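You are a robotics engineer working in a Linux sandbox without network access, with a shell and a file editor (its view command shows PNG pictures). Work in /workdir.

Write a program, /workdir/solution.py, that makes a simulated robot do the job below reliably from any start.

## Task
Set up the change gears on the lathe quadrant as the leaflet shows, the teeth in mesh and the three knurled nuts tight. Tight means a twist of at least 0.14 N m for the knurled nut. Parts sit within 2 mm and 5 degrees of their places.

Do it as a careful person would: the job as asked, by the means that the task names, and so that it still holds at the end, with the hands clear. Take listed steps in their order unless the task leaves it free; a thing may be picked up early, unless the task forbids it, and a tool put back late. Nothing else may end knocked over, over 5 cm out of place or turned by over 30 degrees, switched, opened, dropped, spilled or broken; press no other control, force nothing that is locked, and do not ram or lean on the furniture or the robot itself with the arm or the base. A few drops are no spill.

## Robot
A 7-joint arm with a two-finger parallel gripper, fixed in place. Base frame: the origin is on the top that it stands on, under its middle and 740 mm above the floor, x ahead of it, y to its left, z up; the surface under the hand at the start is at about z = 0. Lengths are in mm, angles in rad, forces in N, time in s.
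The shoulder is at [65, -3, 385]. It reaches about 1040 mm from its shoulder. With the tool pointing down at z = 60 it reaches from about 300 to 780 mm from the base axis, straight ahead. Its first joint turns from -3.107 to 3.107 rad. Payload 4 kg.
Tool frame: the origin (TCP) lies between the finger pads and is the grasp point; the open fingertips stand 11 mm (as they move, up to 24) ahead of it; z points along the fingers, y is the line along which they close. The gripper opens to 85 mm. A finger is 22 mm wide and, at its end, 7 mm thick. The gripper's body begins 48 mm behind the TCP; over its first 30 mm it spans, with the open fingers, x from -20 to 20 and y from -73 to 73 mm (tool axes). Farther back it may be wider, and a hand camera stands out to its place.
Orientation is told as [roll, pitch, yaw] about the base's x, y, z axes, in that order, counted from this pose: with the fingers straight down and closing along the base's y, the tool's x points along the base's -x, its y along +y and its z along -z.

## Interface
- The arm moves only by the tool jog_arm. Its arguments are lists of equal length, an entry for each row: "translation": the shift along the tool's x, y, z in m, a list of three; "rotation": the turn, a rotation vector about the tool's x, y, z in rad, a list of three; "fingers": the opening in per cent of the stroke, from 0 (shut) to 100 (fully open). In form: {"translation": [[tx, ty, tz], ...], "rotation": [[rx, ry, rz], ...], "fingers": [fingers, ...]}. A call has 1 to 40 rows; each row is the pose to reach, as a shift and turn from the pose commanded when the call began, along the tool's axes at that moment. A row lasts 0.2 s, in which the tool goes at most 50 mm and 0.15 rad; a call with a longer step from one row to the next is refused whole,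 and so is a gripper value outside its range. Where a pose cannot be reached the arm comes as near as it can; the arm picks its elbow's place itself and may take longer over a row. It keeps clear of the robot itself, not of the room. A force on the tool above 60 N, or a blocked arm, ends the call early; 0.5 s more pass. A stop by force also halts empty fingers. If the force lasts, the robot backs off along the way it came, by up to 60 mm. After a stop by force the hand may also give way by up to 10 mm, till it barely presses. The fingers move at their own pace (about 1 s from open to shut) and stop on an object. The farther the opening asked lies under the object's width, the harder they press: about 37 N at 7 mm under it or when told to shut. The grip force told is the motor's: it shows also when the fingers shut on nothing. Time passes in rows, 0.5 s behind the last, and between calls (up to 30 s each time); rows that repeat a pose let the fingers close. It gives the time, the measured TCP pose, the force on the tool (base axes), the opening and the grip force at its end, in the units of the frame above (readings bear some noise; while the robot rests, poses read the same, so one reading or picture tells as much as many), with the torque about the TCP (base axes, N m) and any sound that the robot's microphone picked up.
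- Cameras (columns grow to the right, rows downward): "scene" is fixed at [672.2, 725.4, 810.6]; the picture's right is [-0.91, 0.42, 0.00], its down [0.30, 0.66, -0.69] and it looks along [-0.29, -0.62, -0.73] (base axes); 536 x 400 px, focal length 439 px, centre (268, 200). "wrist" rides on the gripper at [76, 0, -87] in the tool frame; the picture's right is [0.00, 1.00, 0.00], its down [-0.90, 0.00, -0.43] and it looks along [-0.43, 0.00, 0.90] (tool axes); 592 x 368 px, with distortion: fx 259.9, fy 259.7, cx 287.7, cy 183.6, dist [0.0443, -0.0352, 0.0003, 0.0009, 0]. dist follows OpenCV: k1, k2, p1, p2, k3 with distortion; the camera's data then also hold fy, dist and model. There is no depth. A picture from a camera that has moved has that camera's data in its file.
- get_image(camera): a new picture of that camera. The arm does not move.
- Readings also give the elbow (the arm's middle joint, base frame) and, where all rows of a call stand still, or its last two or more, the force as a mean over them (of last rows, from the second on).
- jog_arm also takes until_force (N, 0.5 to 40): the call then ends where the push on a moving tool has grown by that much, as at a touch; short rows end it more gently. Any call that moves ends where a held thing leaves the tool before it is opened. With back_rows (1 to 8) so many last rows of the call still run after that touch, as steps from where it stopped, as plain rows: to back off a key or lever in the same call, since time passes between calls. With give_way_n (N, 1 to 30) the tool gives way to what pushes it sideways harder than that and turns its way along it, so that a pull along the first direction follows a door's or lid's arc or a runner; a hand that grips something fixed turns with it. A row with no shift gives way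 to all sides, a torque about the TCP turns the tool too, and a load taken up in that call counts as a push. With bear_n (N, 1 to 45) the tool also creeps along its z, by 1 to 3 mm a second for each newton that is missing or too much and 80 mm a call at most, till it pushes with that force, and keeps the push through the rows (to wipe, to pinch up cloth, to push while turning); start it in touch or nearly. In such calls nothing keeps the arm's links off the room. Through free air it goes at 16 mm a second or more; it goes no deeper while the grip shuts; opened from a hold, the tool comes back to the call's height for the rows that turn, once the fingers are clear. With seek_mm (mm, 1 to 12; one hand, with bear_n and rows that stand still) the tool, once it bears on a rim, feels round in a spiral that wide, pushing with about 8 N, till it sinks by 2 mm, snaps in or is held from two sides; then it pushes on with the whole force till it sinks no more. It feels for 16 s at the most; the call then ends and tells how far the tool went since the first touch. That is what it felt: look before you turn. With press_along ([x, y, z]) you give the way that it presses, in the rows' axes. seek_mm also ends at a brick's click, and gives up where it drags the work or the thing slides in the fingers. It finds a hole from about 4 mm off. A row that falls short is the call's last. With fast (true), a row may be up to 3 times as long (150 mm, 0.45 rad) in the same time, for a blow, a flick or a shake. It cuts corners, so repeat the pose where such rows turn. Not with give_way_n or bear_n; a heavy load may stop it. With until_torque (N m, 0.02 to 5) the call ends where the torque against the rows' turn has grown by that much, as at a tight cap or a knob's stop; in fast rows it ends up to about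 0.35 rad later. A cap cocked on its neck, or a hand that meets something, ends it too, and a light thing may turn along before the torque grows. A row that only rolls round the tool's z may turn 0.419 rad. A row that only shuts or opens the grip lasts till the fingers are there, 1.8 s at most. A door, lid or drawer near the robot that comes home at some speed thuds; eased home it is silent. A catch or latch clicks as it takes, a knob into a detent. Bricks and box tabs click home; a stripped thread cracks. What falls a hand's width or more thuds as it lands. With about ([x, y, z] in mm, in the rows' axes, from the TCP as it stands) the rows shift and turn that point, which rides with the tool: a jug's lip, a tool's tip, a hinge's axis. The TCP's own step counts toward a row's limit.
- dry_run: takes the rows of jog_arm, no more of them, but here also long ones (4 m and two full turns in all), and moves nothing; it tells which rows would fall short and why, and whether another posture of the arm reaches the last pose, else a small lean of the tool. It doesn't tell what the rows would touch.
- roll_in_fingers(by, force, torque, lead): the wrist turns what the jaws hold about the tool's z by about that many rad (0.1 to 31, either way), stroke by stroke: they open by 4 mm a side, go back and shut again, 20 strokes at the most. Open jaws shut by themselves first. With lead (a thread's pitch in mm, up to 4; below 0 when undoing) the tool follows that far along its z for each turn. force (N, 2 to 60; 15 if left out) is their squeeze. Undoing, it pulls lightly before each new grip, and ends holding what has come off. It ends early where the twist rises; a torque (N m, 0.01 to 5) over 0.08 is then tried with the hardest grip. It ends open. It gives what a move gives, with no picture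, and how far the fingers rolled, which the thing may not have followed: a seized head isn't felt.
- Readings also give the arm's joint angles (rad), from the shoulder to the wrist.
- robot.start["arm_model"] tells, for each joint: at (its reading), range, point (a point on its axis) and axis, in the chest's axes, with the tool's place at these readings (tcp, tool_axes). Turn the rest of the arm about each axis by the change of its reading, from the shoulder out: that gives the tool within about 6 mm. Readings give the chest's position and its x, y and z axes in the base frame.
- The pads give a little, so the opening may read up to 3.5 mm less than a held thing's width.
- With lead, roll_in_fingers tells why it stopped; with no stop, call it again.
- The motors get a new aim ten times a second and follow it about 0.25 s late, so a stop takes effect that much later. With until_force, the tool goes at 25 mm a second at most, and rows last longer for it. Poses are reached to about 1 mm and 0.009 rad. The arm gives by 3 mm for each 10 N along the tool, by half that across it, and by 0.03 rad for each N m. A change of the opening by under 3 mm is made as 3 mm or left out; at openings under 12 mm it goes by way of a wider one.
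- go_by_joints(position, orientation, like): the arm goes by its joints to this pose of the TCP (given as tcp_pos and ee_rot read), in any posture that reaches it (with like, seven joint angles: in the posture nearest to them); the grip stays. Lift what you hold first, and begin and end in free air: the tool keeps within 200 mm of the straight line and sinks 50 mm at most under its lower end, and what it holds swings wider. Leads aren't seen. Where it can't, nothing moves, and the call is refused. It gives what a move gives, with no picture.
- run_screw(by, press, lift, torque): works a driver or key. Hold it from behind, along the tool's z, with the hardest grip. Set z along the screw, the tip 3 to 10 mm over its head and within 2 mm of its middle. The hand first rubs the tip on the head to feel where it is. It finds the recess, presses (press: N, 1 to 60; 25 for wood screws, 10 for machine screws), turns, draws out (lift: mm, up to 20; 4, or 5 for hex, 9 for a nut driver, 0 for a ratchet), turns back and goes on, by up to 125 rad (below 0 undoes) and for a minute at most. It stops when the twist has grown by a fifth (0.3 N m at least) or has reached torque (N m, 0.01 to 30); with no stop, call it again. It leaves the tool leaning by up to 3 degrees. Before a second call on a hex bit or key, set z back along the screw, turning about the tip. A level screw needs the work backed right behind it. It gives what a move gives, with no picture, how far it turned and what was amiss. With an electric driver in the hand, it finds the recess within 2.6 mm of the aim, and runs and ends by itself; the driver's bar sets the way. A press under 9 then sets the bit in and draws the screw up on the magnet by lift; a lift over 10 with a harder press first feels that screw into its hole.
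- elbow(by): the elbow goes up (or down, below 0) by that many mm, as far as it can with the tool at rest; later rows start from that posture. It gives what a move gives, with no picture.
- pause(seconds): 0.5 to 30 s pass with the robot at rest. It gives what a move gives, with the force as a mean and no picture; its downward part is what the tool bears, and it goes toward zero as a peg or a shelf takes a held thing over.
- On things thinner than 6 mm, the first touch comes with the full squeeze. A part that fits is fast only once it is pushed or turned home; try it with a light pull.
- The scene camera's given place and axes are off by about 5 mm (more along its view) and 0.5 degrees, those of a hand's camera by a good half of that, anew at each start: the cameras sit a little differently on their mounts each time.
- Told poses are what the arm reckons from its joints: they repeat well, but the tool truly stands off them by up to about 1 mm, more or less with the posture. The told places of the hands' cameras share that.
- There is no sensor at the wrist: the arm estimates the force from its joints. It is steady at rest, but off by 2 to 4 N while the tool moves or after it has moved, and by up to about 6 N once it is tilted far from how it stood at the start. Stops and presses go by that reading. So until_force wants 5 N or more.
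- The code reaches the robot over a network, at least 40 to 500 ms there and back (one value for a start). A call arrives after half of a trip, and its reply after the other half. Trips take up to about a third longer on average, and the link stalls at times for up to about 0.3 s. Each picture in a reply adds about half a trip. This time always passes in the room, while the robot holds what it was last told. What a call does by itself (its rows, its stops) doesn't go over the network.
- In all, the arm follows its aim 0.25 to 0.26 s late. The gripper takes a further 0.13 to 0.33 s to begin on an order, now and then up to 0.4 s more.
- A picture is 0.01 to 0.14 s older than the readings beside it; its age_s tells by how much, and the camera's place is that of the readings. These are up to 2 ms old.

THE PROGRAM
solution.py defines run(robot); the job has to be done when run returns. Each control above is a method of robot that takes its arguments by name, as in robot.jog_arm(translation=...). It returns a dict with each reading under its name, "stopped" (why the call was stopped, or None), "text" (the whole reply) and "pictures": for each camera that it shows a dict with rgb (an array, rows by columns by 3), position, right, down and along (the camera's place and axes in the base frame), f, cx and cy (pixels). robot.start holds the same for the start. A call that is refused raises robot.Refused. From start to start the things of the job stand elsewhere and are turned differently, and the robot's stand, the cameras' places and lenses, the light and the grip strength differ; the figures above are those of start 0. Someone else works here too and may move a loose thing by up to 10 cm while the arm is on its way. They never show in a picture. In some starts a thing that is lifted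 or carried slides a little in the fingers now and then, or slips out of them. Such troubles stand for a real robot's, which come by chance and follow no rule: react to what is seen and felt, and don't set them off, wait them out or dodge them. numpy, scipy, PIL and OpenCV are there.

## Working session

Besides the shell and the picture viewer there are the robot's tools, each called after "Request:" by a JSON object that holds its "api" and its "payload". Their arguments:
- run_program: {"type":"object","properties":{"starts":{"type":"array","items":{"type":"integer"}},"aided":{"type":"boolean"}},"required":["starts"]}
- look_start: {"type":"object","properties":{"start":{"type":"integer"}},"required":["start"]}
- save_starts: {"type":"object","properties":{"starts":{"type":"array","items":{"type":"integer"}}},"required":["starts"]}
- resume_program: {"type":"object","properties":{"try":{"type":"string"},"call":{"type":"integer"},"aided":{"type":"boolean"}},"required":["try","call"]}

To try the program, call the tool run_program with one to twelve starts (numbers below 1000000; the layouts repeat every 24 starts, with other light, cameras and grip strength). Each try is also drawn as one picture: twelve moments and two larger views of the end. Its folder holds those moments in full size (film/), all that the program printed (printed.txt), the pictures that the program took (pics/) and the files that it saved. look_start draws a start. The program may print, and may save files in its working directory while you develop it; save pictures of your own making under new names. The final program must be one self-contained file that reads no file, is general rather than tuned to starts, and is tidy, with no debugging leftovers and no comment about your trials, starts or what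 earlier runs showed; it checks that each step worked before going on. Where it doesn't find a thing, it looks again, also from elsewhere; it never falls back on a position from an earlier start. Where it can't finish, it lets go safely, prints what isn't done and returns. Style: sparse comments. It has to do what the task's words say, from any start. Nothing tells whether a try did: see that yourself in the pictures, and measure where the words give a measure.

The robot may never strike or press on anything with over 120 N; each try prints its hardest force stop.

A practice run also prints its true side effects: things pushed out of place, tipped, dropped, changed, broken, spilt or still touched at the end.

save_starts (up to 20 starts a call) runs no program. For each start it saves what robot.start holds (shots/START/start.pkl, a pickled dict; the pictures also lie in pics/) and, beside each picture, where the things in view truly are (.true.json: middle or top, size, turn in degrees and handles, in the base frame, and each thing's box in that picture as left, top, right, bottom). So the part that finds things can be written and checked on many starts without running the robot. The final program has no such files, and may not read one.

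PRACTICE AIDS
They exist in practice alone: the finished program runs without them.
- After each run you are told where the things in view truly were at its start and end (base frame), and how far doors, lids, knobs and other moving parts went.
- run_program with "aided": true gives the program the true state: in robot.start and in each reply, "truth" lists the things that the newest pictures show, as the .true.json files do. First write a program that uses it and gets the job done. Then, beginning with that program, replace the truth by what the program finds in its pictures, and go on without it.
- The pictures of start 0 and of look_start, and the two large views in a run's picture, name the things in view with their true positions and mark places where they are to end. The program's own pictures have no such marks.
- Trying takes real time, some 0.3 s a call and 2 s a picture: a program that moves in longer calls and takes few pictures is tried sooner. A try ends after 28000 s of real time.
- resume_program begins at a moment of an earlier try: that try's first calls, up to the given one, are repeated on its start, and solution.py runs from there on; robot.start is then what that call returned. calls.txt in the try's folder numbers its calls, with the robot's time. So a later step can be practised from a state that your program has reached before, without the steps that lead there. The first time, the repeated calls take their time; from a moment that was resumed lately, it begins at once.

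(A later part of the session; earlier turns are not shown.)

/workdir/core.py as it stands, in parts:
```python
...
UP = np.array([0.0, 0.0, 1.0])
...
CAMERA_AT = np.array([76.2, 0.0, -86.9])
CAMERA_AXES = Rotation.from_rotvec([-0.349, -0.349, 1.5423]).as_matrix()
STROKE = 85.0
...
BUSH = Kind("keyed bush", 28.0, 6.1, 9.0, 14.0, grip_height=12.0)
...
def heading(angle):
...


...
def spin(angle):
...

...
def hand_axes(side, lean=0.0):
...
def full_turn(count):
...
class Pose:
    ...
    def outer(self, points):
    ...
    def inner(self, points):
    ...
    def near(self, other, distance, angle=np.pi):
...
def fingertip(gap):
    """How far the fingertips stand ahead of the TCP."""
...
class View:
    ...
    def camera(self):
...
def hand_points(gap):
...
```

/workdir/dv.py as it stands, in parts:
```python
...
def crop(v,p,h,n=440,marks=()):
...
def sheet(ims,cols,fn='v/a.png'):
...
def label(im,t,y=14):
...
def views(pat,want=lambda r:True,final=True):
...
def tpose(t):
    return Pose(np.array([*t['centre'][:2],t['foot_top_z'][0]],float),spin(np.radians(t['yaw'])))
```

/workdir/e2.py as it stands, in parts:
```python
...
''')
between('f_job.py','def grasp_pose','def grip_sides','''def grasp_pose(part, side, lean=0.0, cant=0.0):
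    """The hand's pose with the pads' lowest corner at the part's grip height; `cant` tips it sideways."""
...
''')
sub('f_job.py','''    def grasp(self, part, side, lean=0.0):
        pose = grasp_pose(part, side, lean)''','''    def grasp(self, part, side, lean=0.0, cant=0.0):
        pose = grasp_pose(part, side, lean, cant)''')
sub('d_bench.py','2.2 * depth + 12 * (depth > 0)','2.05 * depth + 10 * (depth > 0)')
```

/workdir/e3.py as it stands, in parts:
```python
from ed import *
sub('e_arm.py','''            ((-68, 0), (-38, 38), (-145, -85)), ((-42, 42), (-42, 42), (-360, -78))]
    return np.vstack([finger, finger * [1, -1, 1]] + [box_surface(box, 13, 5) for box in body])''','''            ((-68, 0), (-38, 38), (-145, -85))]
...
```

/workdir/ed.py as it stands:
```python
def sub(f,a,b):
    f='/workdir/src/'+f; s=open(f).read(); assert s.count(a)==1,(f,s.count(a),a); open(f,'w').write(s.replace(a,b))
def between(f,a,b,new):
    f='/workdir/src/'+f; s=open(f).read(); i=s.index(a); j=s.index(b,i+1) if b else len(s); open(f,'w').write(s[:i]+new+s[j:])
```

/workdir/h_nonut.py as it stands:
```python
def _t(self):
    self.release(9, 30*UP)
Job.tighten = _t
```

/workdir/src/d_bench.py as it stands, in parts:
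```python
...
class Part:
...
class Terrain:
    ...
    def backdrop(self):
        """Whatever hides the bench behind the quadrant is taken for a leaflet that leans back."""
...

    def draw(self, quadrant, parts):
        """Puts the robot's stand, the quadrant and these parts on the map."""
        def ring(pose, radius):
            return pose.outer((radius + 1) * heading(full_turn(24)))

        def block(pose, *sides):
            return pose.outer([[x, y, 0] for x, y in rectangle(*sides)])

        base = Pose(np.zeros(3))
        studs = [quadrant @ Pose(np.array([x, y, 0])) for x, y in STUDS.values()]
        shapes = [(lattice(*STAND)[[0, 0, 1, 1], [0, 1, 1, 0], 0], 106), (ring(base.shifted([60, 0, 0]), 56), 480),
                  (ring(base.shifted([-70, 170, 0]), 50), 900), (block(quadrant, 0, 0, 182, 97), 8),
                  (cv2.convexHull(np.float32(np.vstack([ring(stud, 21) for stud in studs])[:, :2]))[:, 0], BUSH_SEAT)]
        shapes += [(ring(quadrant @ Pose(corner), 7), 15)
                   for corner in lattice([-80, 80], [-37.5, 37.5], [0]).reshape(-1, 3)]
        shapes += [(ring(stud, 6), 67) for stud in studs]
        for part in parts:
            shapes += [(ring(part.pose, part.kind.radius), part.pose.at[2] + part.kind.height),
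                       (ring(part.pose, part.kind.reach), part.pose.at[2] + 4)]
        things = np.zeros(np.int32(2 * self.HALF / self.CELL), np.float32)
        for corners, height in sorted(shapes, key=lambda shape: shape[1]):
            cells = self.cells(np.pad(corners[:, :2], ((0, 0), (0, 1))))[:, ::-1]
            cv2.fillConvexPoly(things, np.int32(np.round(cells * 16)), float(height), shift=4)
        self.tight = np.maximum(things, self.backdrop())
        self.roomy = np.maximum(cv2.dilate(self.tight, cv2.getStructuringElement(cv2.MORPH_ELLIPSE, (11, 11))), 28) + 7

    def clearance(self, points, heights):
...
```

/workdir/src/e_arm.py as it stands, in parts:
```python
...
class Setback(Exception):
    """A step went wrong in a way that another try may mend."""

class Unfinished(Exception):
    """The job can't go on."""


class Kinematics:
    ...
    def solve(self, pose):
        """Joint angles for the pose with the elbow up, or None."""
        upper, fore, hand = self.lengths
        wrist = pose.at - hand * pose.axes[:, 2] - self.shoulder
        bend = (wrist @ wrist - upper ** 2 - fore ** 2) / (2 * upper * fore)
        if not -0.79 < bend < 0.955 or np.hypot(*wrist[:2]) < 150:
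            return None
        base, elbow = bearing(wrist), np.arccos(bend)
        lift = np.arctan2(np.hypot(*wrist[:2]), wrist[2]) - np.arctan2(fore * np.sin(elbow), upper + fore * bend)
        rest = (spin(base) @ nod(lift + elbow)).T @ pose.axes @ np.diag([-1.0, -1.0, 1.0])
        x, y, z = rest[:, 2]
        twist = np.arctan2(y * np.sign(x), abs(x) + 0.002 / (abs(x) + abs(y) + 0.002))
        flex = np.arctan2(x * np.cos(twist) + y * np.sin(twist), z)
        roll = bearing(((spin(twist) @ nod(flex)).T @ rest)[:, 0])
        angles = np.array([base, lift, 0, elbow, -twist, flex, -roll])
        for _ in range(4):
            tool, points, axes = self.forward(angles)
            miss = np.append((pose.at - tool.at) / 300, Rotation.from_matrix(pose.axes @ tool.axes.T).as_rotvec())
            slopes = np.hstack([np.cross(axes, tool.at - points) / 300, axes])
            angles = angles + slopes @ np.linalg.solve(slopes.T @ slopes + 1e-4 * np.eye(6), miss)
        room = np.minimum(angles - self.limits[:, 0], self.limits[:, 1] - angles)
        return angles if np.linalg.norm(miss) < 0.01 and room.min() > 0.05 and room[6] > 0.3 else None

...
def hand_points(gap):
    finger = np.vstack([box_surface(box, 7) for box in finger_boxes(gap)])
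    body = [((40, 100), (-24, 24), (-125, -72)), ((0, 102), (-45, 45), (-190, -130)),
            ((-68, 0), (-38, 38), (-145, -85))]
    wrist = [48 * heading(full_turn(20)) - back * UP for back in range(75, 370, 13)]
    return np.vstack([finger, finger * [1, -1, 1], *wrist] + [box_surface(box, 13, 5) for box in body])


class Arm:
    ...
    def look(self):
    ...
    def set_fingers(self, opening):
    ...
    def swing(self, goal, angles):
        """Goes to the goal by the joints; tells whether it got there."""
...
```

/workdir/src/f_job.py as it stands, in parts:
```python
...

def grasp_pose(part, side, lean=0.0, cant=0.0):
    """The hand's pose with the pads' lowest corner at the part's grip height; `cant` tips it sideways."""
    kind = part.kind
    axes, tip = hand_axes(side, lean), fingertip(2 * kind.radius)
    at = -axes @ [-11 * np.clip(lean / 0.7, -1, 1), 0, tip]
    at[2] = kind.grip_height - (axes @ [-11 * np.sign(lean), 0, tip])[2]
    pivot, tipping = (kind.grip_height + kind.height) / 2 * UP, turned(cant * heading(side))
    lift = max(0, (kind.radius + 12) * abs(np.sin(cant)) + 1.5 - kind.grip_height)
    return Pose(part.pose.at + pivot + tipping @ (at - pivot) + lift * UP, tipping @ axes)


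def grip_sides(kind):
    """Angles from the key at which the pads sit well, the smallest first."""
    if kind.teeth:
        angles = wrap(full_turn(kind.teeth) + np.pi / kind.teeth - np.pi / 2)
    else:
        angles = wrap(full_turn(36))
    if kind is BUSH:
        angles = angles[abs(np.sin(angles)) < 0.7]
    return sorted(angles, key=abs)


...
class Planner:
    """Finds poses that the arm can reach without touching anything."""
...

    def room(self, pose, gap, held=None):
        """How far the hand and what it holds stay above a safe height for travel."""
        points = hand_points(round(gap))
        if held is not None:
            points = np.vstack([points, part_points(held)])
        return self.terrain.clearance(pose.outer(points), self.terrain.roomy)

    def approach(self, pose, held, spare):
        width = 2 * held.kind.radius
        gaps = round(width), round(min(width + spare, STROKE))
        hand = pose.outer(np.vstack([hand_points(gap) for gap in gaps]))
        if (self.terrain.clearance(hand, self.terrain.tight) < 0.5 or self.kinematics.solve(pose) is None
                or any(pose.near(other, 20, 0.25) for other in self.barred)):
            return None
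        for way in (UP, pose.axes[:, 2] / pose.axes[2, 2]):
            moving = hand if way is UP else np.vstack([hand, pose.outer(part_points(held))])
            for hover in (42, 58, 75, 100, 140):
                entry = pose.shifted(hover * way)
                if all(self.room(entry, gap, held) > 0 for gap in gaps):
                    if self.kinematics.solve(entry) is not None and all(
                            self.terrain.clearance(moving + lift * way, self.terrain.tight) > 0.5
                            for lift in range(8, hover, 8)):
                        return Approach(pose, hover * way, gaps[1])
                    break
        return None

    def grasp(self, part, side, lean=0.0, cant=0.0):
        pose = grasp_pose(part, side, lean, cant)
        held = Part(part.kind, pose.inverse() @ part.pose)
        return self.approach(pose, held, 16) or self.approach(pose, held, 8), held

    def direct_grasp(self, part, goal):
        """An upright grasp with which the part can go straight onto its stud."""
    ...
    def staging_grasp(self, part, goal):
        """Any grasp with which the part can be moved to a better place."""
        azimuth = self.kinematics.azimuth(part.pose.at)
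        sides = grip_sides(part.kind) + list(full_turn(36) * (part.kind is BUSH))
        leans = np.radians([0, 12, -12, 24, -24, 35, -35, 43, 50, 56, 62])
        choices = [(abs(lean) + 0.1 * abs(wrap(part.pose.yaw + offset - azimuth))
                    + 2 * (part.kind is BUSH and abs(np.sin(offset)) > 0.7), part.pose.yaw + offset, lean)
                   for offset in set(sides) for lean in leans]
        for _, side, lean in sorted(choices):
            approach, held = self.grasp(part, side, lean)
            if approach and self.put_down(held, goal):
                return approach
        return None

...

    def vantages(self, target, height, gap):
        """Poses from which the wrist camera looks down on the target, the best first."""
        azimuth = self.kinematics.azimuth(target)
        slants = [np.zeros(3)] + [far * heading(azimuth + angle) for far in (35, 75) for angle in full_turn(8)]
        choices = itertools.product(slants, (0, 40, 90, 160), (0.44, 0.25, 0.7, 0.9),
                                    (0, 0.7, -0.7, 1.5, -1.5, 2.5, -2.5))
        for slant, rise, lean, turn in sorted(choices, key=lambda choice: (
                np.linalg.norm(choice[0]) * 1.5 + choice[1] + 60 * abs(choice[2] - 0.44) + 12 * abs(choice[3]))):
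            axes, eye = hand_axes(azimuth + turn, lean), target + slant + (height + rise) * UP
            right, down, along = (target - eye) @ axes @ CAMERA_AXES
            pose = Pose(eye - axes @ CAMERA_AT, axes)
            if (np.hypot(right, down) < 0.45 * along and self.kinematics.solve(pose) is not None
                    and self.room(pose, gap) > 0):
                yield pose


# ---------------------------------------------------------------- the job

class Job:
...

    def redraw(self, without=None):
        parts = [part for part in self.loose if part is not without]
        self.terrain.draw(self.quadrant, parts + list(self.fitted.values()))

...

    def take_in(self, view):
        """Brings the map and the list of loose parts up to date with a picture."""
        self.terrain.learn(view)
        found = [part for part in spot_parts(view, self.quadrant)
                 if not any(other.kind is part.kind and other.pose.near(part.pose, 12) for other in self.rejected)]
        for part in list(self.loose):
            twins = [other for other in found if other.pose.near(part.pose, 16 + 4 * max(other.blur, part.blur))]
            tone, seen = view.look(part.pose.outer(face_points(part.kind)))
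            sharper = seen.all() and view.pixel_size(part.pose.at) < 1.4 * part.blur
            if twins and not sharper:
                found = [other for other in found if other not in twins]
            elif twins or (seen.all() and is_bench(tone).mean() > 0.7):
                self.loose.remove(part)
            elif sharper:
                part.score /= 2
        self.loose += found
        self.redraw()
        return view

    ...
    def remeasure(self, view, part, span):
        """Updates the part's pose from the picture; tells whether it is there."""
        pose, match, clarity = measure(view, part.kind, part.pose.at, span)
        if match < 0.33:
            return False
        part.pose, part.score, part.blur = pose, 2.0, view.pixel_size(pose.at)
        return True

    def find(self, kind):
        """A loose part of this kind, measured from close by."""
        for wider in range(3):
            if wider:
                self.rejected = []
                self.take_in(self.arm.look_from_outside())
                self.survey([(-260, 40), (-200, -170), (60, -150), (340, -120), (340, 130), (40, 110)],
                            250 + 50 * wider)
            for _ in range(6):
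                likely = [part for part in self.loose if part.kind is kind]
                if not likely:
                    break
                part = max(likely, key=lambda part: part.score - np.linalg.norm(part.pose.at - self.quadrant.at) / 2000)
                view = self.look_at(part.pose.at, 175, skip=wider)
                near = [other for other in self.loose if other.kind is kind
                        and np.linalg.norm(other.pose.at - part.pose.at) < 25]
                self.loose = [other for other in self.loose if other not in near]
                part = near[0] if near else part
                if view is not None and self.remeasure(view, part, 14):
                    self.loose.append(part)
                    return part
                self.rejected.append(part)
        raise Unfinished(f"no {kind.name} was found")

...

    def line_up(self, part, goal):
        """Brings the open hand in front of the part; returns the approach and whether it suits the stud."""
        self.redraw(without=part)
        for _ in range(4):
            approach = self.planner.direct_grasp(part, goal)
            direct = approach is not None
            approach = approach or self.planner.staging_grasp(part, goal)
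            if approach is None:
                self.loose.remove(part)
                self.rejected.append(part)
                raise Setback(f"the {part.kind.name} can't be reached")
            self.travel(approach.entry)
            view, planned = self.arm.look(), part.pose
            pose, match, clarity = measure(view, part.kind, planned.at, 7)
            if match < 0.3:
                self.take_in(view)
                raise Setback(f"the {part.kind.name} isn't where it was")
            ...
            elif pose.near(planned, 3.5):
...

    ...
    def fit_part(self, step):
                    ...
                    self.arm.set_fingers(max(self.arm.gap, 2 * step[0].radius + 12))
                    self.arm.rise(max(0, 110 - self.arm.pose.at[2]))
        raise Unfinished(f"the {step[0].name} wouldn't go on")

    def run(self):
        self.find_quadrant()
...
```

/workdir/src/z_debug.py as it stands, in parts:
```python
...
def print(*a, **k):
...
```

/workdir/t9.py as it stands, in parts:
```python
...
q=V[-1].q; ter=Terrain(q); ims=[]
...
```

View /workdir/v/a.png

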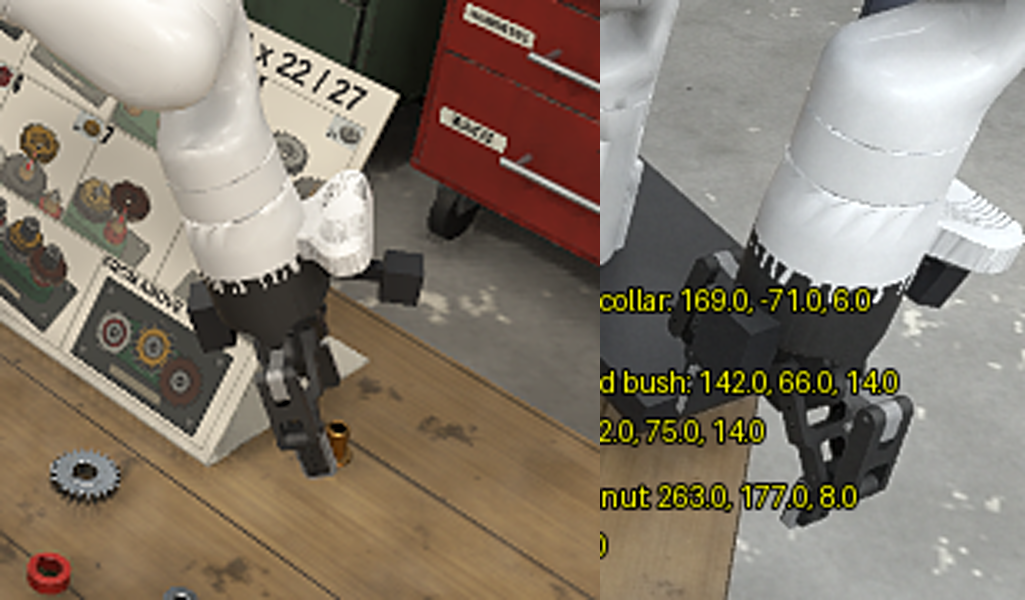

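```bash
cd /workdir; cat > e4.py <<'EOF'
from ed import *
between('f_job.py','def grasp_pose','def grip_sides','''def grasp_pose(part, side, lean=0.0):
    """The hand's pose with the pads' lowest corner at the part's grip height."""
    axes, tip = hand_axes(side, lean), fingertip(2 * part.kind.radius)
    at = part.pose.at - axes @ [-11 * np.clip(lean / 0.7, -1, 1), 0, tip]
    at[2] = part.pose.at[2] + part.kind.grip_height - (axes @ [-11 * np.sign(lean), 0, tip])[2]
    return Pose(at, axes)


''')
sub('f_job.py','''    def grasp(self, part, side, lean=0.0, cant=0.0):
        pose = grasp_pose(part, side, lean, cant)''','''    def grasp(self, part, side, lean=0.0):
        pose = grasp_pose(part, side, lean)''')
sub('f_job.py','list(full_turn(36) * (part.kind is BUSH))','list(full_turn(90) * (not part.kind.teeth))')
sub('f_job.py','[0, 12, -12, 24, -24, 35, -35, 43, 50, 56, 62]','[0, 12, -12, 24, -24, 35, -35, -45, 43, 50, 56, 62]')
sub('d_bench.py','''    def draw(self, quadrant, parts):
        """Puts the robot's stand, the quadrant and these parts on the map."""''','''    def draw(self, quadrant, parts, trim=0):
        """Puts the robot's stand, the quadrant and these parts on the map; `trim` narrows the leaflet."""''')
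sub('d_bench.py','''        self.tight = np.maximum(things, self.backdrop())
        self.roomy = np.maximum(cv2.dilate(self.tight, cv2.getStructuringElement(cv2.MORPH_ELLIPSE, (11, 11))), 28) + 7
''','''        backdrop, disc = self.backdrop(), cv2.getStructuringElement(cv2.MORPH_ELLIPSE, (11, 11))
        self.tight = np.maximum(things, cv2.erode(backdrop, np.ones((trim + 1, 1))))
        self.roomy = np.maximum(cv2.dilate(np.maximum(things, backdrop), disc), 28) + 7
''')
between('f_job.py','    def redraw(self','    def take_in(self','''    def redraw(self, without=None, trim=0):
        parts = [part for part in self.loose if part is not without]
        self.terrain.draw(self.quadrant, parts + list(self.fitted.values()), trim)

    def route(self, goal):
        return self.arm.route(goal, lambda pose: self.planner.room(pose, self.arm.gap, self.held))

    def travel(self, goal):
        for _ in range(3):
            route = self.route(goal)
            arrived = route and all(self.arm.swing(*waypoint) for waypoint in route)
            self.check_hold()
            if arrived:
                return
            self.arm.rise(40 if self.arm.pose.at[2] < 260 else 0)
        self.planner.barred.append(goal)
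        raise Setback("found no way there")

    def check_hold(self):
        if self.held is not None and abs(self.arm.gap - 2 * self.held.kind.radius) > 4:
            kind, self.held = self.held.kind, None
            raise Lost(f"the {kind.name} isn't in the fingers")

    def look_at(self, target, height, aside=0.0):
        """A picture from above the target, which also updates the map; None if it can't be had."""
        if self.arm.gap < 70:
            self.arm.set_fingers(STROKE)
        for pose in itertools.islice(self.planner.vantages(target, height, aside), 8):
            route = self.route(pose)
            if route and all(self.arm.swing(*waypoint) for waypoint in route):
                return self.take_in(self.arm.look())
        return None

''')
between('f_job.py','    def vantages(self','# ---------------------------------------------------------------- the job','''    def vantages(self, target, height, aside):
        """Poses from which the wrist camera looks down on the target from about that far aside, the best first."""
        azimuth = self.kinematics.azimuth(target)
        slants = [np.zeros(3)] + [far * heading(azimuth + angle) for far in (35, 75) for angle in full_turn(8)]
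        choices = itertools.product(slants, (0, 40, 90, 160), (0.44, 0.25, 0.7, 0.9),
                                    (0, 0.7, -0.7, 1.5, -1.5, 2.5, -2.5))

        def cost(choice):
            slant, rise, lean, turn = choice
            return 1.5 * abs(np.linalg.norm(slant) - aside) + rise + 60 * abs(lean - 0.44) + 12 * abs(turn)

        for slant, rise, lean, turn in sorted(choices, key=cost):
            axes, eye = hand_axes(azimuth + turn, lean), target + slant + (height + rise) * UP
            right, down, along = (target - eye) @ axes @ CAMERA_AXES
            pose = Pose(eye - axes @ CAMERA_AT, axes)
            if (np.hypot(right, down) < 0.45 * along and self.kinematics.solve(pose) is not None
                    and self.room(pose, STROKE) > 0):
                yield pose


''')
sub('f_job.py','''                    if self.kinematics.solve(entry) is not None and all(''','''                    if self.is_open(entry) and all(''')
sub('f_job.py','''        if (self.terrain.clearance(hand, self.terrain.tight) < 0.5 or self.kinematics.solve(pose) is None
                or any(pose.near(other, 20, 0.25) for other in self.barred)):
            return None''','''        if self.terrain.clearance(hand, self.terrain.tight) < 0.5 or not self.is_open(pose):
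            return None''')
sub('f_job.py','''    def room(self, pose''','''    def is_open(self, pose):
        return not any(pose.near(other, 12, 0.2) for other in self.barred) and self.kinematics.solve(pose) is not None

    def room(self, pose''')
sub('e_arm.py','''class Unfinished(''','''class Lost(Setback):
    """The part has left the fingers."""


class Unfinished(''')
sub('f_job.py','view = self.look_at(part.pose.at, 175, skip=wider)','view = self.look_at(part.pose.at, 175, 35 * wider)')
sub('f_job.py','likely = [part for part in self.loose if part.kind is kind]','likely = [part for part in self.loose if part.kind is kind and part.score > (0.25 if wider else 0.45)]')
sub('f_job.py','if match < 0.33:','if match < (0.46 if part.kind is BUSH else 0.33):')
sub('f_job.py','''        self.redraw(without=part)
        for _ in range(4):
            approach = self.planner.direct_grasp(part, goal)
            direct = approach is not None
            approach = approach or self.planner.staging_grasp(part, goal)
            if approach is None:
                self.loose.remove(part)
                self.rejected.append(part)
                raise Setback(f"the {part.kind.name} can't be reached")
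            self.travel''','''        for _ in range(4):
            approach, direct = self.plan_grasp(part, goal)
            self.travel''')
sub('f_job.py','''    def line_up(self''','''    def plan_grasp(self, part, goal):
        """An approach to the part, and whether that grip suits the stud."""
        self.redraw(without=part)
        approach = self.planner.direct_grasp(part, goal)
        if approach:
            return approach, True
        for trim in (0, 4, 8, 12):
            self.redraw(part, trim)
            approach = self.planner.staging_grasp(part, goal)
            if approach:
                return approach, False
        self.loose.remove(part)
        self.rejected.append(part)
        raise Setback(f"the {part.kind.name} can't be reached")

    def line_up(self''')
sub('f_job.py','''                    self.arm.rise(max(0, 110 - self.arm.pose.at[2]))
''','''                    self.arm.rise(max(0, 110 - self.arm.pose.at[2]))
                    if isinstance(setback, Lost):
                        self.look_at(self.arm.pose.at * [1, 1, 0], 300)
''')
EOF
python3 e4.py; sh build.sh h_nonut.py; head -14 t9.py > t9b.py; cat >> t9b.py <<'EOF'
import time
kin=Kinematics(d); pl=Planner(kin,ter); p=Part(BUSH,Pose(np.array([738,533.,0]),spin(2.5)))
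for trim in (0,4,8,12):
    t0=time.time(); ter.draw(q,[x for x in parts if not x.pose.near(p.pose,10)],trim)
    a=pl.staging_grasp(p,Pose(q.outer([47,-5,26])))
    print(trim,a and (a.pose.at,np.degrees(a.pose.yaw),np.degrees(np.arccos(-a.pose.axes[2,2])),a.back,a.opening),time.time()-t0)
EOF
python3 t9b.py 011_start9 9 400
```

```text
[('change gear leaflet', [477.0, 544.0, 133.0], [420.0, 193.0, 265.0])] [535.25 239.39   0.  ] -0.00034703270068314756
0 None 0.8459105491638184
4 None 0.8518431186676025
8 None 0.8481240272521973
12 None 0.8318648338317871
```

```bash
cd /workdir; head -14 t9.py > t9b.py; cat >> t9b.py <<'EOF'
kin=Kinematics(d); pl=Planner(kin,ter); p=Part(BUSH,Pose(np.array([738,533.,0]),spin(2.5)))
B=ter.backdrop(); r=int((533-239.4+700)/2); print('edge',np.flatnonzero(B[:,r]>0)[np.flatnonzero(B[:,r]>0)<560].max()*2-900+535.25, 'front',np.flatnonzero(B[int((660-535+900)/2)]>0).min()*2-700+239.4)
for trim in (0,12):
  ter.draw(q,[x for x in parts if not x.pose.near(p.pose,10)],trim)
  for lean in (43,50,56,62,66):
    o=[]
    for side in range(72,96,2):
        g=grasp_pose(p,*np.radians([side,lean])); P=g.outer(hand_points(26)); c=ter.clearance(P,ter.tight)
        P=P[P[:,2]>25]; inside=np.minimum(687-P[:,0],((P[:,1]-447.5)*1.98-P[:,2])/2.2)
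        if kin.solve(g) is not None: o.append((side,round(c),round(inside.max()),g.inner(P[inside.argmax()]).round().astype(int).tolist()))
    print(trim,lean,o[-2:])
EOF
python3 t9b.py 011_start9 9 400
```

```text
[('change gear leaflet', [477.0, 544.0, 133.0], [420.0, 193.0, 265.0])] [535.25 239.39   0.  ] -0.00034703270068314756
edge 689.25 front 455.4
0 43 [(78, -63, 20, [0, -64, -48]), (80, -55, 18, [7, -64, -48])]
0 50 [(80, -43, 18, [20, -64, -48]), (82, -43, 16, [20, -64, -48])]
0 56 [(82, -30, 12, [20, -64, -48]), (84, -22, 9, [20, -64, -48])]
0 62 [(82, -22, 8, [20, -64, -48]), (84, -19, 6, [20, -64, -48])]
0 66 [(82, -20, 8, [-20, -64, -48]), (84, -18, 6, [-20, -64, -48])]
12 43 [(78, -63, 20, [0, -64, -48]), (80, -55, 18, [7, -64, -48])]
12 50 [(80, -43, 18, [20, -64, -48]), (82, -43, 16, [20, -64, -48])]
12 56 [(82, -30, 12, [20, -64, -48]), (84, -22, 9, [20, -64, -48])]
12 62 [(82, -22, 8, [20, -64, -48]), (84, -19, 6, [20, -64, -48])]
12 66 [(82, -20, 8, [-20, -64, -48]), (84, -18, 6, [-20, -64, -48])]
```

```bash
cd /workdir; cat > e5.py <<'EOF'
from ed import *
sub('d_bench.py','np.ones((trim + 1, 1))','np.ones((trim + 1, trim + 1))')
sub('d_bench.py','`trim` narrows the leaflet','`trim` shrinks the leaflet')
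sub('e_arm.py','((-68, 0), (-38, 38), (-145, -85))]','((-68, 0), (-38, 38), (-145, -85)), ((-9, 9), (-61, 61), (-92, -82))]')
EOF
python3 e5.py; sh build.sh h_nonut.py; head -14 t9.py > t9b.py; cat >> t9b.py <<'EOF'
import time
kin=Kinematics(d); pl=Planner(kin,ter); p=Part(BUSH,Pose(np.array([738,533.,0]),spin(2.5)))
for trim in (0,4,8,12):
    t0=time.time(); ter.draw(q,[x for x in parts if not x.pose.near(p.pose,10)],trim)
    a=pl.staging_grasp(p,Pose(q.outer([47,-5,26])))
    print(trim,a and (a.pose.at,np.degrees(a.pose.yaw),np.degrees(np.arccos(-a.pose.axes[2,2])),a.back,a.opening),time.time()-t0)
EOF
python3 t9b.py 011_start9 9 400
```

```text
[('change gear leaflet', [477.0, 544.0, 133.0], [420.0, 193.0, 265.0])] [535.25 239.39   0.  ] -0.00034703270068314756
0 None 0.8072230815887451
4 None 0.8031556606292725
8 None 0.8535318374633789
12 (array([736.09, 516.86,  33.1 ]), np.float64(83.23944878270581), np.float64(62.0), array([  0.,   0., 140.]), 34) 0.8661282062530518
```

Request:
{"api": "run_program", "payload": {"starts": [9,1,3,4,5,6], "aided": true}}

```text
start 9: the program ran to its end; ended at 716 s after 347 calls; force stops 0; side effects: none; picture: runs/012_start9/film.png
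truly, at the start (base frame, mm): keyed bush middle [566.0, 138.0, 14.0], turned -25.0 degrees; keyed bush middle [710.0, 25.0, 14.0], turned 51.0 degrees; keyed bush middle [738.0, 533.0, 14.0], turned 144.0 degrees; bright steel gear middle [640.0, 368.0, 6.0], turned -100.0 degrees; black iron gear middle [304.0, 231.0, 6.0], turned 107.0 degrees; yellow brass gear middle [297.0, 42.0, 6.0], turned 139.0 degrees; brown fiber gear middle [405.0, 314.0, 6.0], turned -112.0 degrees; red spacing collar middle [382.0, 139.0, 6.0], turned 151.0 degrees; red spacing collar middle [693.0, 280.0, 6.0], turned 170.0 degrees; knurled nut middle [773.0, 325.0, 8.0], turned -23.0 degrees; knurled nut middle [691.0, 76.0, 8.0], turned -69.0 degrees; knurled nut middle [856.0, 350.0, 8.0], turned 100.0 degrees; brass thumb nut middle [130.0, 360.0, 11.0], turned -90.0 degrees; hex drive shaft middle [80.0, 275.0, 53.0], turned 0.0 degrees; pump dowel middle [128.0, 275.0, 29.0], turned -90.0 degrees; brass thumb nut middle [35.0, 360.0, 11.0], turned -90.0 degrees
truly, at the end (base frame, mm): keyed bush middle [484.0, 239.0, 40.0], turned 4.0 degrees; bright steel gear middle [484.0, 239.0, 36.0], turned 4.0 degrees; black iron gear middle [535.0, 250.0, 36.0], turned -1.0 degrees; yellow brass gear middle [535.0, 250.0, 48.0], turned -1.0 degrees; brown fiber gear middle [582.0, 234.0, 48.0], turned 7.0 degrees; red spacing collar middle [484.0, 239.0, 48.0], turned 4.0 degrees; knurled nut middle [535.0, 250.0, 70.0], turned -18.0 degrees; knurled nut middle [484.0, 239.0, 70.0], turned -43.0 degrees; knurled nut middle [582.0, 235.0, 70.0], turned 96.0 degrees; change gear leaflet middle [467.0, 554.0, 133.0], turned 2.0 degrees; pump dowel middle [128.0, 275.0, 29.0],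 turned -90.0 degrees; brass thumb nut middle [130.0, 360.0, 11.0], turned -90.0 degrees
#38 found no way there; trying again
#45 found no way there; trying again
#49 the keyed bush can't be reached; trying again

start 1: the program crashed; ended at 715 s after 377 calls; force stops 0; side effects: none; picture: runs/012_start1/film.png
truly, at the start (base frame, mm): keyed bush middle [326.0, 656.0, 14.0], turned 48.0 degrees; keyed bush middle [368.0, 777.0, 14.0], turned 112.0 degrees; keyed bush middle [358.0, 478.0, 14.0], turned 46.0 degrees; bright steel gear middle [123.0, 300.0, 6.0], turned 64.0 degrees; black iron gear middle [53.0, 444.0, 6.0], turned 22.0 degrees; yellow brass gear middle [324.0, 423.0, 6.0], turned -80.0 degrees; brown fiber gear middle [230.0, 642.0, 6.0], turned 42.0 degrees; red spacing collar middle [383.0, 633.0, 6.0], turned -77.0 degrees; red spacing collar middle [506.0, 602.0, 6.0], turned 66.0 degrees; knurled nut middle [146.0, 549.0, 8.0], turned 178.0 degrees; knurled nut middle [474.0, 724.0, 8.0], turned 91.0 degrees; knurled nut middle [447.0, 804.0, 8.0], turned -71.0 degrees; brass thumb nut middle [-92.0, 346.0, 11.0], turned -45.0 degrees; hex drive shaft middle [-67.0, 251.0, 53.0], turned 45.0 degrees; brass thumb nut middle [-159.0, 279.0, 11.0], turned -45.0 degrees; pump dowel middle [-33.0, 285.0, 29.0], turned -45.0 degrees
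truly, at the end (base frame, mm): bright steel gear middle [243.0, 511.0, 36.0], turned 47.0 degrees; black iron gear middle [272.0, 555.0, 36.0], turned 46.0 degrees; yellow brass gear middle [272.0, 555.0, 48.0], turned 44.0 degrees; brown fiber gear middle [316.0, 577.0, 48.0], turned 39.0 degrees; red spacing collar middle [244.0, 511.0, 48.0], turned 48.0 degrees; knurled nut middle [243.0, 511.0, 70.0], turned 175.0 degrees; knurled nut middle [272.0, 555.0, 70.0], turned 102.0 degrees; knurled nut middle [352.0, 440.0, 11.0], turned -9.0 degrees; change gear leaflet middle [105.0, 790.0, 133.0], turned 45.0 degrees
#173 the yellow brass gear isn't in the fingers; trying again
#325 the knurled nut isn't in the fingers; trying again
Traceback (most recent call last):
  File "solution.py", line 1456, in run
    JOB[0].run()
    ~~~~~~~~~~^^
  File "solution.py", line 1347, in run
    self.fit_part(step)
    ~~~~~~~~~~~~~^^^^^^
  File "solution.py", line 1426, in _fit_part
    _fit(job, step)
    ~~~~^^^^^^^^^^^
  File "solution.py", line 1325, in fit_part
    if not self.pick(self.find(step[0]), goal):
                     ~~~~~~~~~^^^^^^^^^
  File "solution.py", line 1140, in find
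    raise Unfinished(f"no {kind.name} was found")
<run_path>.Unfinished: no knurled nut was found

start 3: the program ran to its end; ended at 721 s after 346 calls; force stops 0; side effects: none; picture: runs/012_start3/film.png
truly, at the start (base frame, mm): keyed bush middle [114.0, 575.0, 14.0], turned -48.0 degrees; keyed bush middle [466.0, 514.0, 14.0], turned -94.0 degrees; keyed bush middle [390.0, 483.0, 14.0], turned 61.0 degrees; bright steel gear middle [-1.0, 495.0, 6.0], turned 165.0 degrees; black iron gear middle [285.0, 389.0, 6.0], turned -19.0 degrees; yellow brass gear middle [59.0, 321.0, 6.0], turned -129.0 degrees; brown fiber gear middle [123.0, 420.0, 6.0], turned -95.0 degrees; red spacing collar middle [456.0, 808.0, 6.0], turned 35.0 degrees; red spacing collar middle [411.0, 617.0, 6.0], turned 2.0 degrees; knurled nut middle [326.0, 623.0, 8.0], turned -177.0 degrees; knurled nut middle [200.0, 620.0, 8.0], turned -104.0 degrees; knurled nut middle [520.0, 725.0, 8.0], turned -34.0 degrees; pump dowel middle [-69.0, 250.0, 29.0], turned -45.0 degrees
truly, at the end (base frame, mm): keyed bush middle [208.0, 476.0, 40.0], turned 48.0 degrees; bright steel gear middle [208.0, 476.0, 36.0], turned 47.0 degrees; black iron gear middle [236.0, 520.0, 36.0], turned 46.0 degrees; yellow brass gear middle [236.0, 520.0, 48.0], turned 46.0 degrees; brown fiber gear middle [280.0, 543.0, 48.0], turned 37.0 degrees; red spacing collar middle [208.0, 476.0, 48.0], turned 47.0 degrees; knurled nut middle [237.0, 520.0, 70.0], turned -173.0 degrees; knurled nut middle [208.0, 476.0, 70.0], turned -107.0 degrees; knurled nut middle [281.0, 542.0, 70.0], turned -26.0 degrees; change gear leaflet middle [-14.0, 727.0, 133.0], turned 47.0 degrees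; pump dowel middle [-69.0, 250.0, 29.0], turned -45.0 degrees; brass thumb nut middle [-127.0, 311.0, 11.0], turned -45.0 degrees
#100 the bright steel gear isn't in the fingers; trying again
#136 the red spacing collar isn't in the fingers; trying again
#168 the red spacing collar doesn't go onto its stud; trying again
#185 the red spacing collar isn't in the fingers; trying again

start 4: the program ran to its end; ended at 568 s after 276 calls; force stops 0; side effects: none; picture: runs/012_start4/film.png
truly, at the start (base frame, mm): keyed bush middle [412.0, 311.0, 14.0], turned -8.0 degrees; keyed bush middle [620.0, 277.0, 14.0], turned 72.0 degrees; keyed bush middle [555.0, 308.0, 14.0], turned -27.0 degrees; bright steel gear middle [259.0, 193.0, 6.0], turned -31.0 degrees; black iron gear middle [374.0, 0.0, 6.0], turned -83.0 degrees; yellow brass gear middle [441.0, 147.0, 6.0], turned -74.0 degrees; brown fiber gear middle [309.0, 362.0, 6.0], turned 84.0 degrees; red spacing collar middle [358.0, 207.0, 6.0], turned -99.0 degrees; red spacing collar middle [691.0, 231.0, 6.0], turned 117.0 degrees; knurled nut middle [813.0, 344.0, 8.0], turned 34.0 degrees; knurled nut middle [516.0, 76.0, 8.0], turned 77.0 degrees; knurled nut middle [605.0, 164.0, 8.0], turned 171.0 degrees; change gear leaflet middle [544.0, 567.0, 133.0], turned 2.0 degrees
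truly, at the end (base frame, mm): keyed bush middle [434.0, 239.0, 40.0], turned 3.0 degrees; keyed bush middle [532.0, 235.0, 40.0], turned -2.0 degrees; bright steel gear middle [434.0, 239.0, 36.0], turned 3.0 degrees; black iron gear middle [485.0, 250.0, 36.0], turned 1.0 degrees; yellow brass gear middle [485.0, 250.0, 48.0], turned -1.0 degrees; brown fiber gear middle [532.0, 235.0, 48.0], turned -5.0 degrees; red spacing collar middle [434.0, 239.0, 48.0], turned 3.0 degrees; knurled nut middle [532.0, 235.0, 70.0], turned 30.0 degrees; knurled nut middle [485.0, 250.0, 70.0], turned 99.0 degrees; knurled nut middle [434.0, 239.0, 70.0], turned -174.0 degrees; change gear leaflet middle [544.0, 567.0, 133.0], turned 2.0 degrees; pump dowel middle [78.0, 275.0, 29.0], turned -90.0 degrees; brass thumb nut middle [80.0, 360.0, 11.0], turned -90.0 degrees
#80 the black iron gear isn't in the fingers; trying again

start 5: the program ran to its end; ended at 619 s after 314 calls; force stops 0; side effects: none; picture: runs/012_start5/film.png
truly, at the start (base frame, mm): keyed bush middle [824.0, 281.0, 14.0], turned 105.0 degrees; keyed bush middle [616.0, 343.0, 14.0], turned -64.0 degrees; keyed bush middle [449.0, 132.0, 14.0], turned 0.0 degrees; bright steel gear middle [393.0, 366.0, 6.0], turned -17.0 degrees; black iron gear middle [415.0, 228.0, 6.0], turned 77.0 degrees; yellow brass gear middle [197.0, 97.0, 6.0], turned -144.0 degrees; brown fiber gear middle [254.0, 190.0, 6.0], turned 69.0 degrees; red spacing collar middle [700.0, 277.0, 6.0], turned -51.0 degrees; red spacing collar middle [801.0, 123.0, 6.0], turned -38.0 degrees; knurled nut middle [526.0, 351.0, 8.0], turned -30.0 degrees; knurled nut middle [525.0, 113.0, 8.0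], turned 161.0 degrees; knurled nut middle [710.0, 123.0, 8.0], turned 160.0 degrees; change gear leaflet middle [429.0, 546.0, 133.0], turned 3.0 degrees
truly, at the end (base frame, mm): keyed bush middle [484.0, 239.0, 40.0], turned 3.0 degrees; bright steel gear middle [484.0, 239.0, 36.0], turned 2.0 degrees; black iron gear middle [535.0, 250.0, 36.0], turned 0.0 degrees; yellow brass gear middle [535.0, 250.0, 48.0], turned -2.0 degrees; brown fiber gear middle [582.0, 235.0, 48.0], turned -5.0 degrees; red spacing collar middle [484.0, 239.0, 48.0], turned 3.0 degrees; knurled nut middle [484.0, 239.0, 70.0], turned -40.0 degrees; knurled nut middle [535.0, 250.0, 70.0], turned 174.0 degrees; knurled nut middle [582.0, 235.0, 70.0], turned 172.0 degrees; change gear leaflet middle [429.0, 546.0, 133.0], turned 3.0 degrees; pump dowel middle [128.0, 275.0, 29.0], turned -90.0 degrees
#207 the brown fiber gear isn't where it was; trying again

start 6: the program ran to its end; ended at 715 s after 315 calls; force stops 0; side effects: none; picture: runs/012_start6/film.png
truly, at the start (base frame, mm): keyed bush middle [814.0, -288.0, 14.0], turned 68.0 degrees; keyed bush middle [444.0, -394.0, 14.0], turned 31.0 degrees; keyed bush middle [631.0, -307.0, 14.0], turned 161.0 degrees; bright steel gear middle [614.0, -161.0, 6.0], turned -100.0 degrees; black iron gear middle [382.0, -195.0, 6.0], turned 83.0 degrees; yellow brass gear middle [415.0, 82.0, 6.0], turned -124.0 degrees; brown fiber gear middle [293.0, -64.0, 6.0], turned 109.0 degrees; red spacing collar middle [555.0, -266.0, 6.0], turned 179.0 degrees; red spacing collar middle [518.0, 15.0, 6.0], turned 92.0 degrees; knurled nut middle [395.0, -32.0, 8.0], turned -104.0 degrees;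 knurled nut middle [596.0, -80.0, 8.0], turned -111.0 degrees; knurled nut middle [416.0, -278.0, 8.0], turned 64.0 degrees
truly, at the end (base frame, mm): keyed bush middle [440.0, -102.0, 40.0], turned -42.0 degrees; bright steel gear middle [440.0, -102.0, 36.0], turned -40.0 degrees; black iron gear middle [484.0, -131.0, 36.0], turned -45.0 degrees; yellow brass gear middle [484.0, -131.0, 48.0], turned -45.0 degrees; brown fiber gear middle [507.0, -175.0, 48.0], turned -38.0 degrees; red spacing collar middle [440.0, -102.0, 48.0], turned -42.0 degrees; knurled nut middle [440.0, -102.0, 70.0], turned -114.0 degrees; knurled nut middle [484.0, -131.0, 70.0], turned -126.0 degrees; knurled nut middle [507.0, -175.0, 70.0], turned 81.0 degrees; change gear leaflet middle [748.0, 58.0, 133.0], turned -47.0 degrees; pump dowel middle [214.0, 175.0, 29.0], turned -135.0 degrees; carbon vane middle [180.0, 141.0, 18.0], turned -45.0 degrees; brass thumb nut middle [276.0, 233.0, 11.0], turned -135.0 degrees
#24 the keyed bush isn't in the fingers; trying again
#78 the keyed bush doesn't go onto its stud; trying again
```

```bash
cd /workdir; cat > ev.sh <<'EOF'
#!/bin/sh
# ev.sh run pattern before after
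sed -e 's/<_fit_part//; s/np.float64//; s/array//; s/the force on the tool changed.*/FORCE/; s/; the commanded pose.*//' runs/$1*/log.txt | grep -E -B$3 -A$4 "$2" | cut -c1-170
EOF
chmod +x ev.sh; for s in 1 3 4 6; do echo == $s; ./ev.sh 012_start$s "isn't in the" 3 0; done; cat > t10.py <<'EOF'
from dv import *
import sys,re
ims=[]
for f in sorted(glob.glob(f'runs/{sys.argv[1]}*/printed.txt')):
    run=f.split('/')[1]; ev=[(int(m[1]),m[2]) for m in re.finditer(r"#(\d+) the (.*) isn't in the",open(f).read())]
    if not ev: continue
    V=list(views(run))
    for n,name in ev:
        before=[v for v in V if v.r['n']<=n][-1]; v=next(v for v in V if v.r['n']>n)
        old={(t['name'],*t['centre']) for w in V if w.r['n']<=n for t in w.truth}
        new=[t for t in v.truth if t['name']==name and not any(o[0]==name and np.linalg.norm(np.subtract(o[1:],t['centre']))<3 for o in old)]
        for t in new: print(run,n,name,t['centre'],t['foot_top_z'],t['yaw'],'q',v.q.inner(t['centre']).round(),'from hand',np.hypot(*(v.camera.at[:2]-t['centre'][:2])).round())
        if not new: print(run,n,name,'not seen')
        ims.append(label(crop(v,new[0]['centre'],50,300) if new else cv2.resize(np.uint8(v.rgb[:,:,::-1]),(300,300)),f'{run[4:]} {n} {name[:9]}'))
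sheet(ims,5)
EOF
python3 t10.py 012
```

```text
== 1
  #171 328s jog_ set_fingers<take<pick [324.8 422.   22.4] f[-0.1 -0.5  1.5] g47.6
  #172 329s jog_ pick [325.2 422.3  65. ] f[-0.5 -0.1 -1.1] g47.6
  #173 333s go_b travel<insert [309.  481.9  96.7] f[-1.  -0.7 -0.5] g20.4 stopped: the held thing left the tool
the yellow brass gear isn't in the fingers; trying again
--
  #323 597s jog_ take<pick [359.4 458.6  27.2] f[-0.7 -0.3  0.9] g39.6
  #324 599s jog_ set_fingers<take<pick [359.4 458.7  27.4] f[-0.5 -0.2  1.3] g23.6
  #325 601s jog_ pick [359.4 458.7  69.5] f[-0.9 -0.7 -1. ] g0.0 stopped in row 5: the held thing left the tool
the knurled nut isn't in the fingers; trying again
== 3
  #98 215s jog_ set_fingers<take<pick [ -1.  494.9  22. ] f[-0.1  1.1  0.5] g51.6
  #99 217s jog_ pick [ -0.9 495.   64.5] f[ 0.   1.6 -0.8] g51.6
  #100 219s go_b travel<insert [ 29.  499.2  76.5] f[-0.5  1.8  0.5] g17.6 stopped: the held thing left the tool
the bright steel gear isn't in the fingers; trying again
--
  #134 286s jog_ set_fingers<take<pick [454.3 803.1  27.2] f[0.1 2.1 0.3] g29.2
  #135 288s jog_ pick [454.9 803.1  68.9] f[ 0.9  2.8 -1. ] g29.2
  #136 292s go_b travel<put_down [381.2 494.2 112.8] f[ 0.3  1.8 -0.6] g0.0 heard: thud stopped: the held thing left the tool
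the red spacing collar isn't in the fingers; trying again
--
  #183 375s jog_ set_fingers<take<pick [331.2 430.7  24.8] f[-0.2  1.7  0.2] g29.2
  #184 377s jog_ pick [331.2 431.2  67.1] f[0.3 2.3 0.3] g29.2
  #185 379s go_b travel<insert [310.1 492.7 108.4] f[-2.   3.1  3.5] g0.0 stopped: the held thing left the tool
the red spacing collar isn't in the fingers; trying again
== 4
  #78 181s jog_ set_fingers<take<pick [374.1  -0.4  20.7] f[-0.9  0.2  0.5] g59.6
  #79 183s jog_ pick [373.6  -0.8  62.4] f[-0.7  1.6 -2.7] g59.6
  #80 185s go_b travel<insert [451.3 115.6  90.1] f[-0.3  1.8  0.1] g38.8 stopped: the held thing left the tool
the black iron gear isn't in the fingers; trying again
== 6
  #22 66s jog_ take<pick [ 631.9 -306.    36. ] f[ 0.5 -0.6  0.4] g34.0
  #23 68s jog_ set_fingers<take<pick [ 631.8 -306.    36.2] f[ 0.6 -0.6  0.6] g18.0
  #24 70s jog_ pick [ 631.4 -305.9   78.1] f[-0.1  0.9 -0.4] g0.0 stopped in row 5: the held thing left the tool
the keyed bush isn't in the fingers; trying again
012_start1 173 yellow brass gear [314.0, 472.0, 6.0] [0.0, 12.0] -34.0 q [-29. -78.   6.] from hand 8.0
012_start1 325 knurled nut [352.0, 440.0, 11.0] [-5.0, 28.0] -9.0 q [ -25. -128.   11.] from hand 21.0
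012_start3 100 bright steel gear [25.0, 505.0, 6.0] [0.0, 12.0] 157.0 q [-161.  149.    6.] from hand 8.0
012_start3 136 red spacing collar [389.0, 506.0, 6.0] [0.0, 12.0] 30.0 q [  98. -107.    6.] from hand 16.0
012_start3 185 red spacing collar [324.0, 477.0, 6.0] [0.0, 12.0] 52.0 q [ 31. -82.   6.] from hand 14.0
012_start4 80 black iron gear [426.0, 75.0, 6.0] [0.0, 12.0] -53.0 q [ -59. -165.    6.] from hand 45.0
012_start6 24 keyed bush [635.0, -309.0, 14.0] [0.0, 28.0] 159.0 q [233. -10.  14.] from hand 4.0
```

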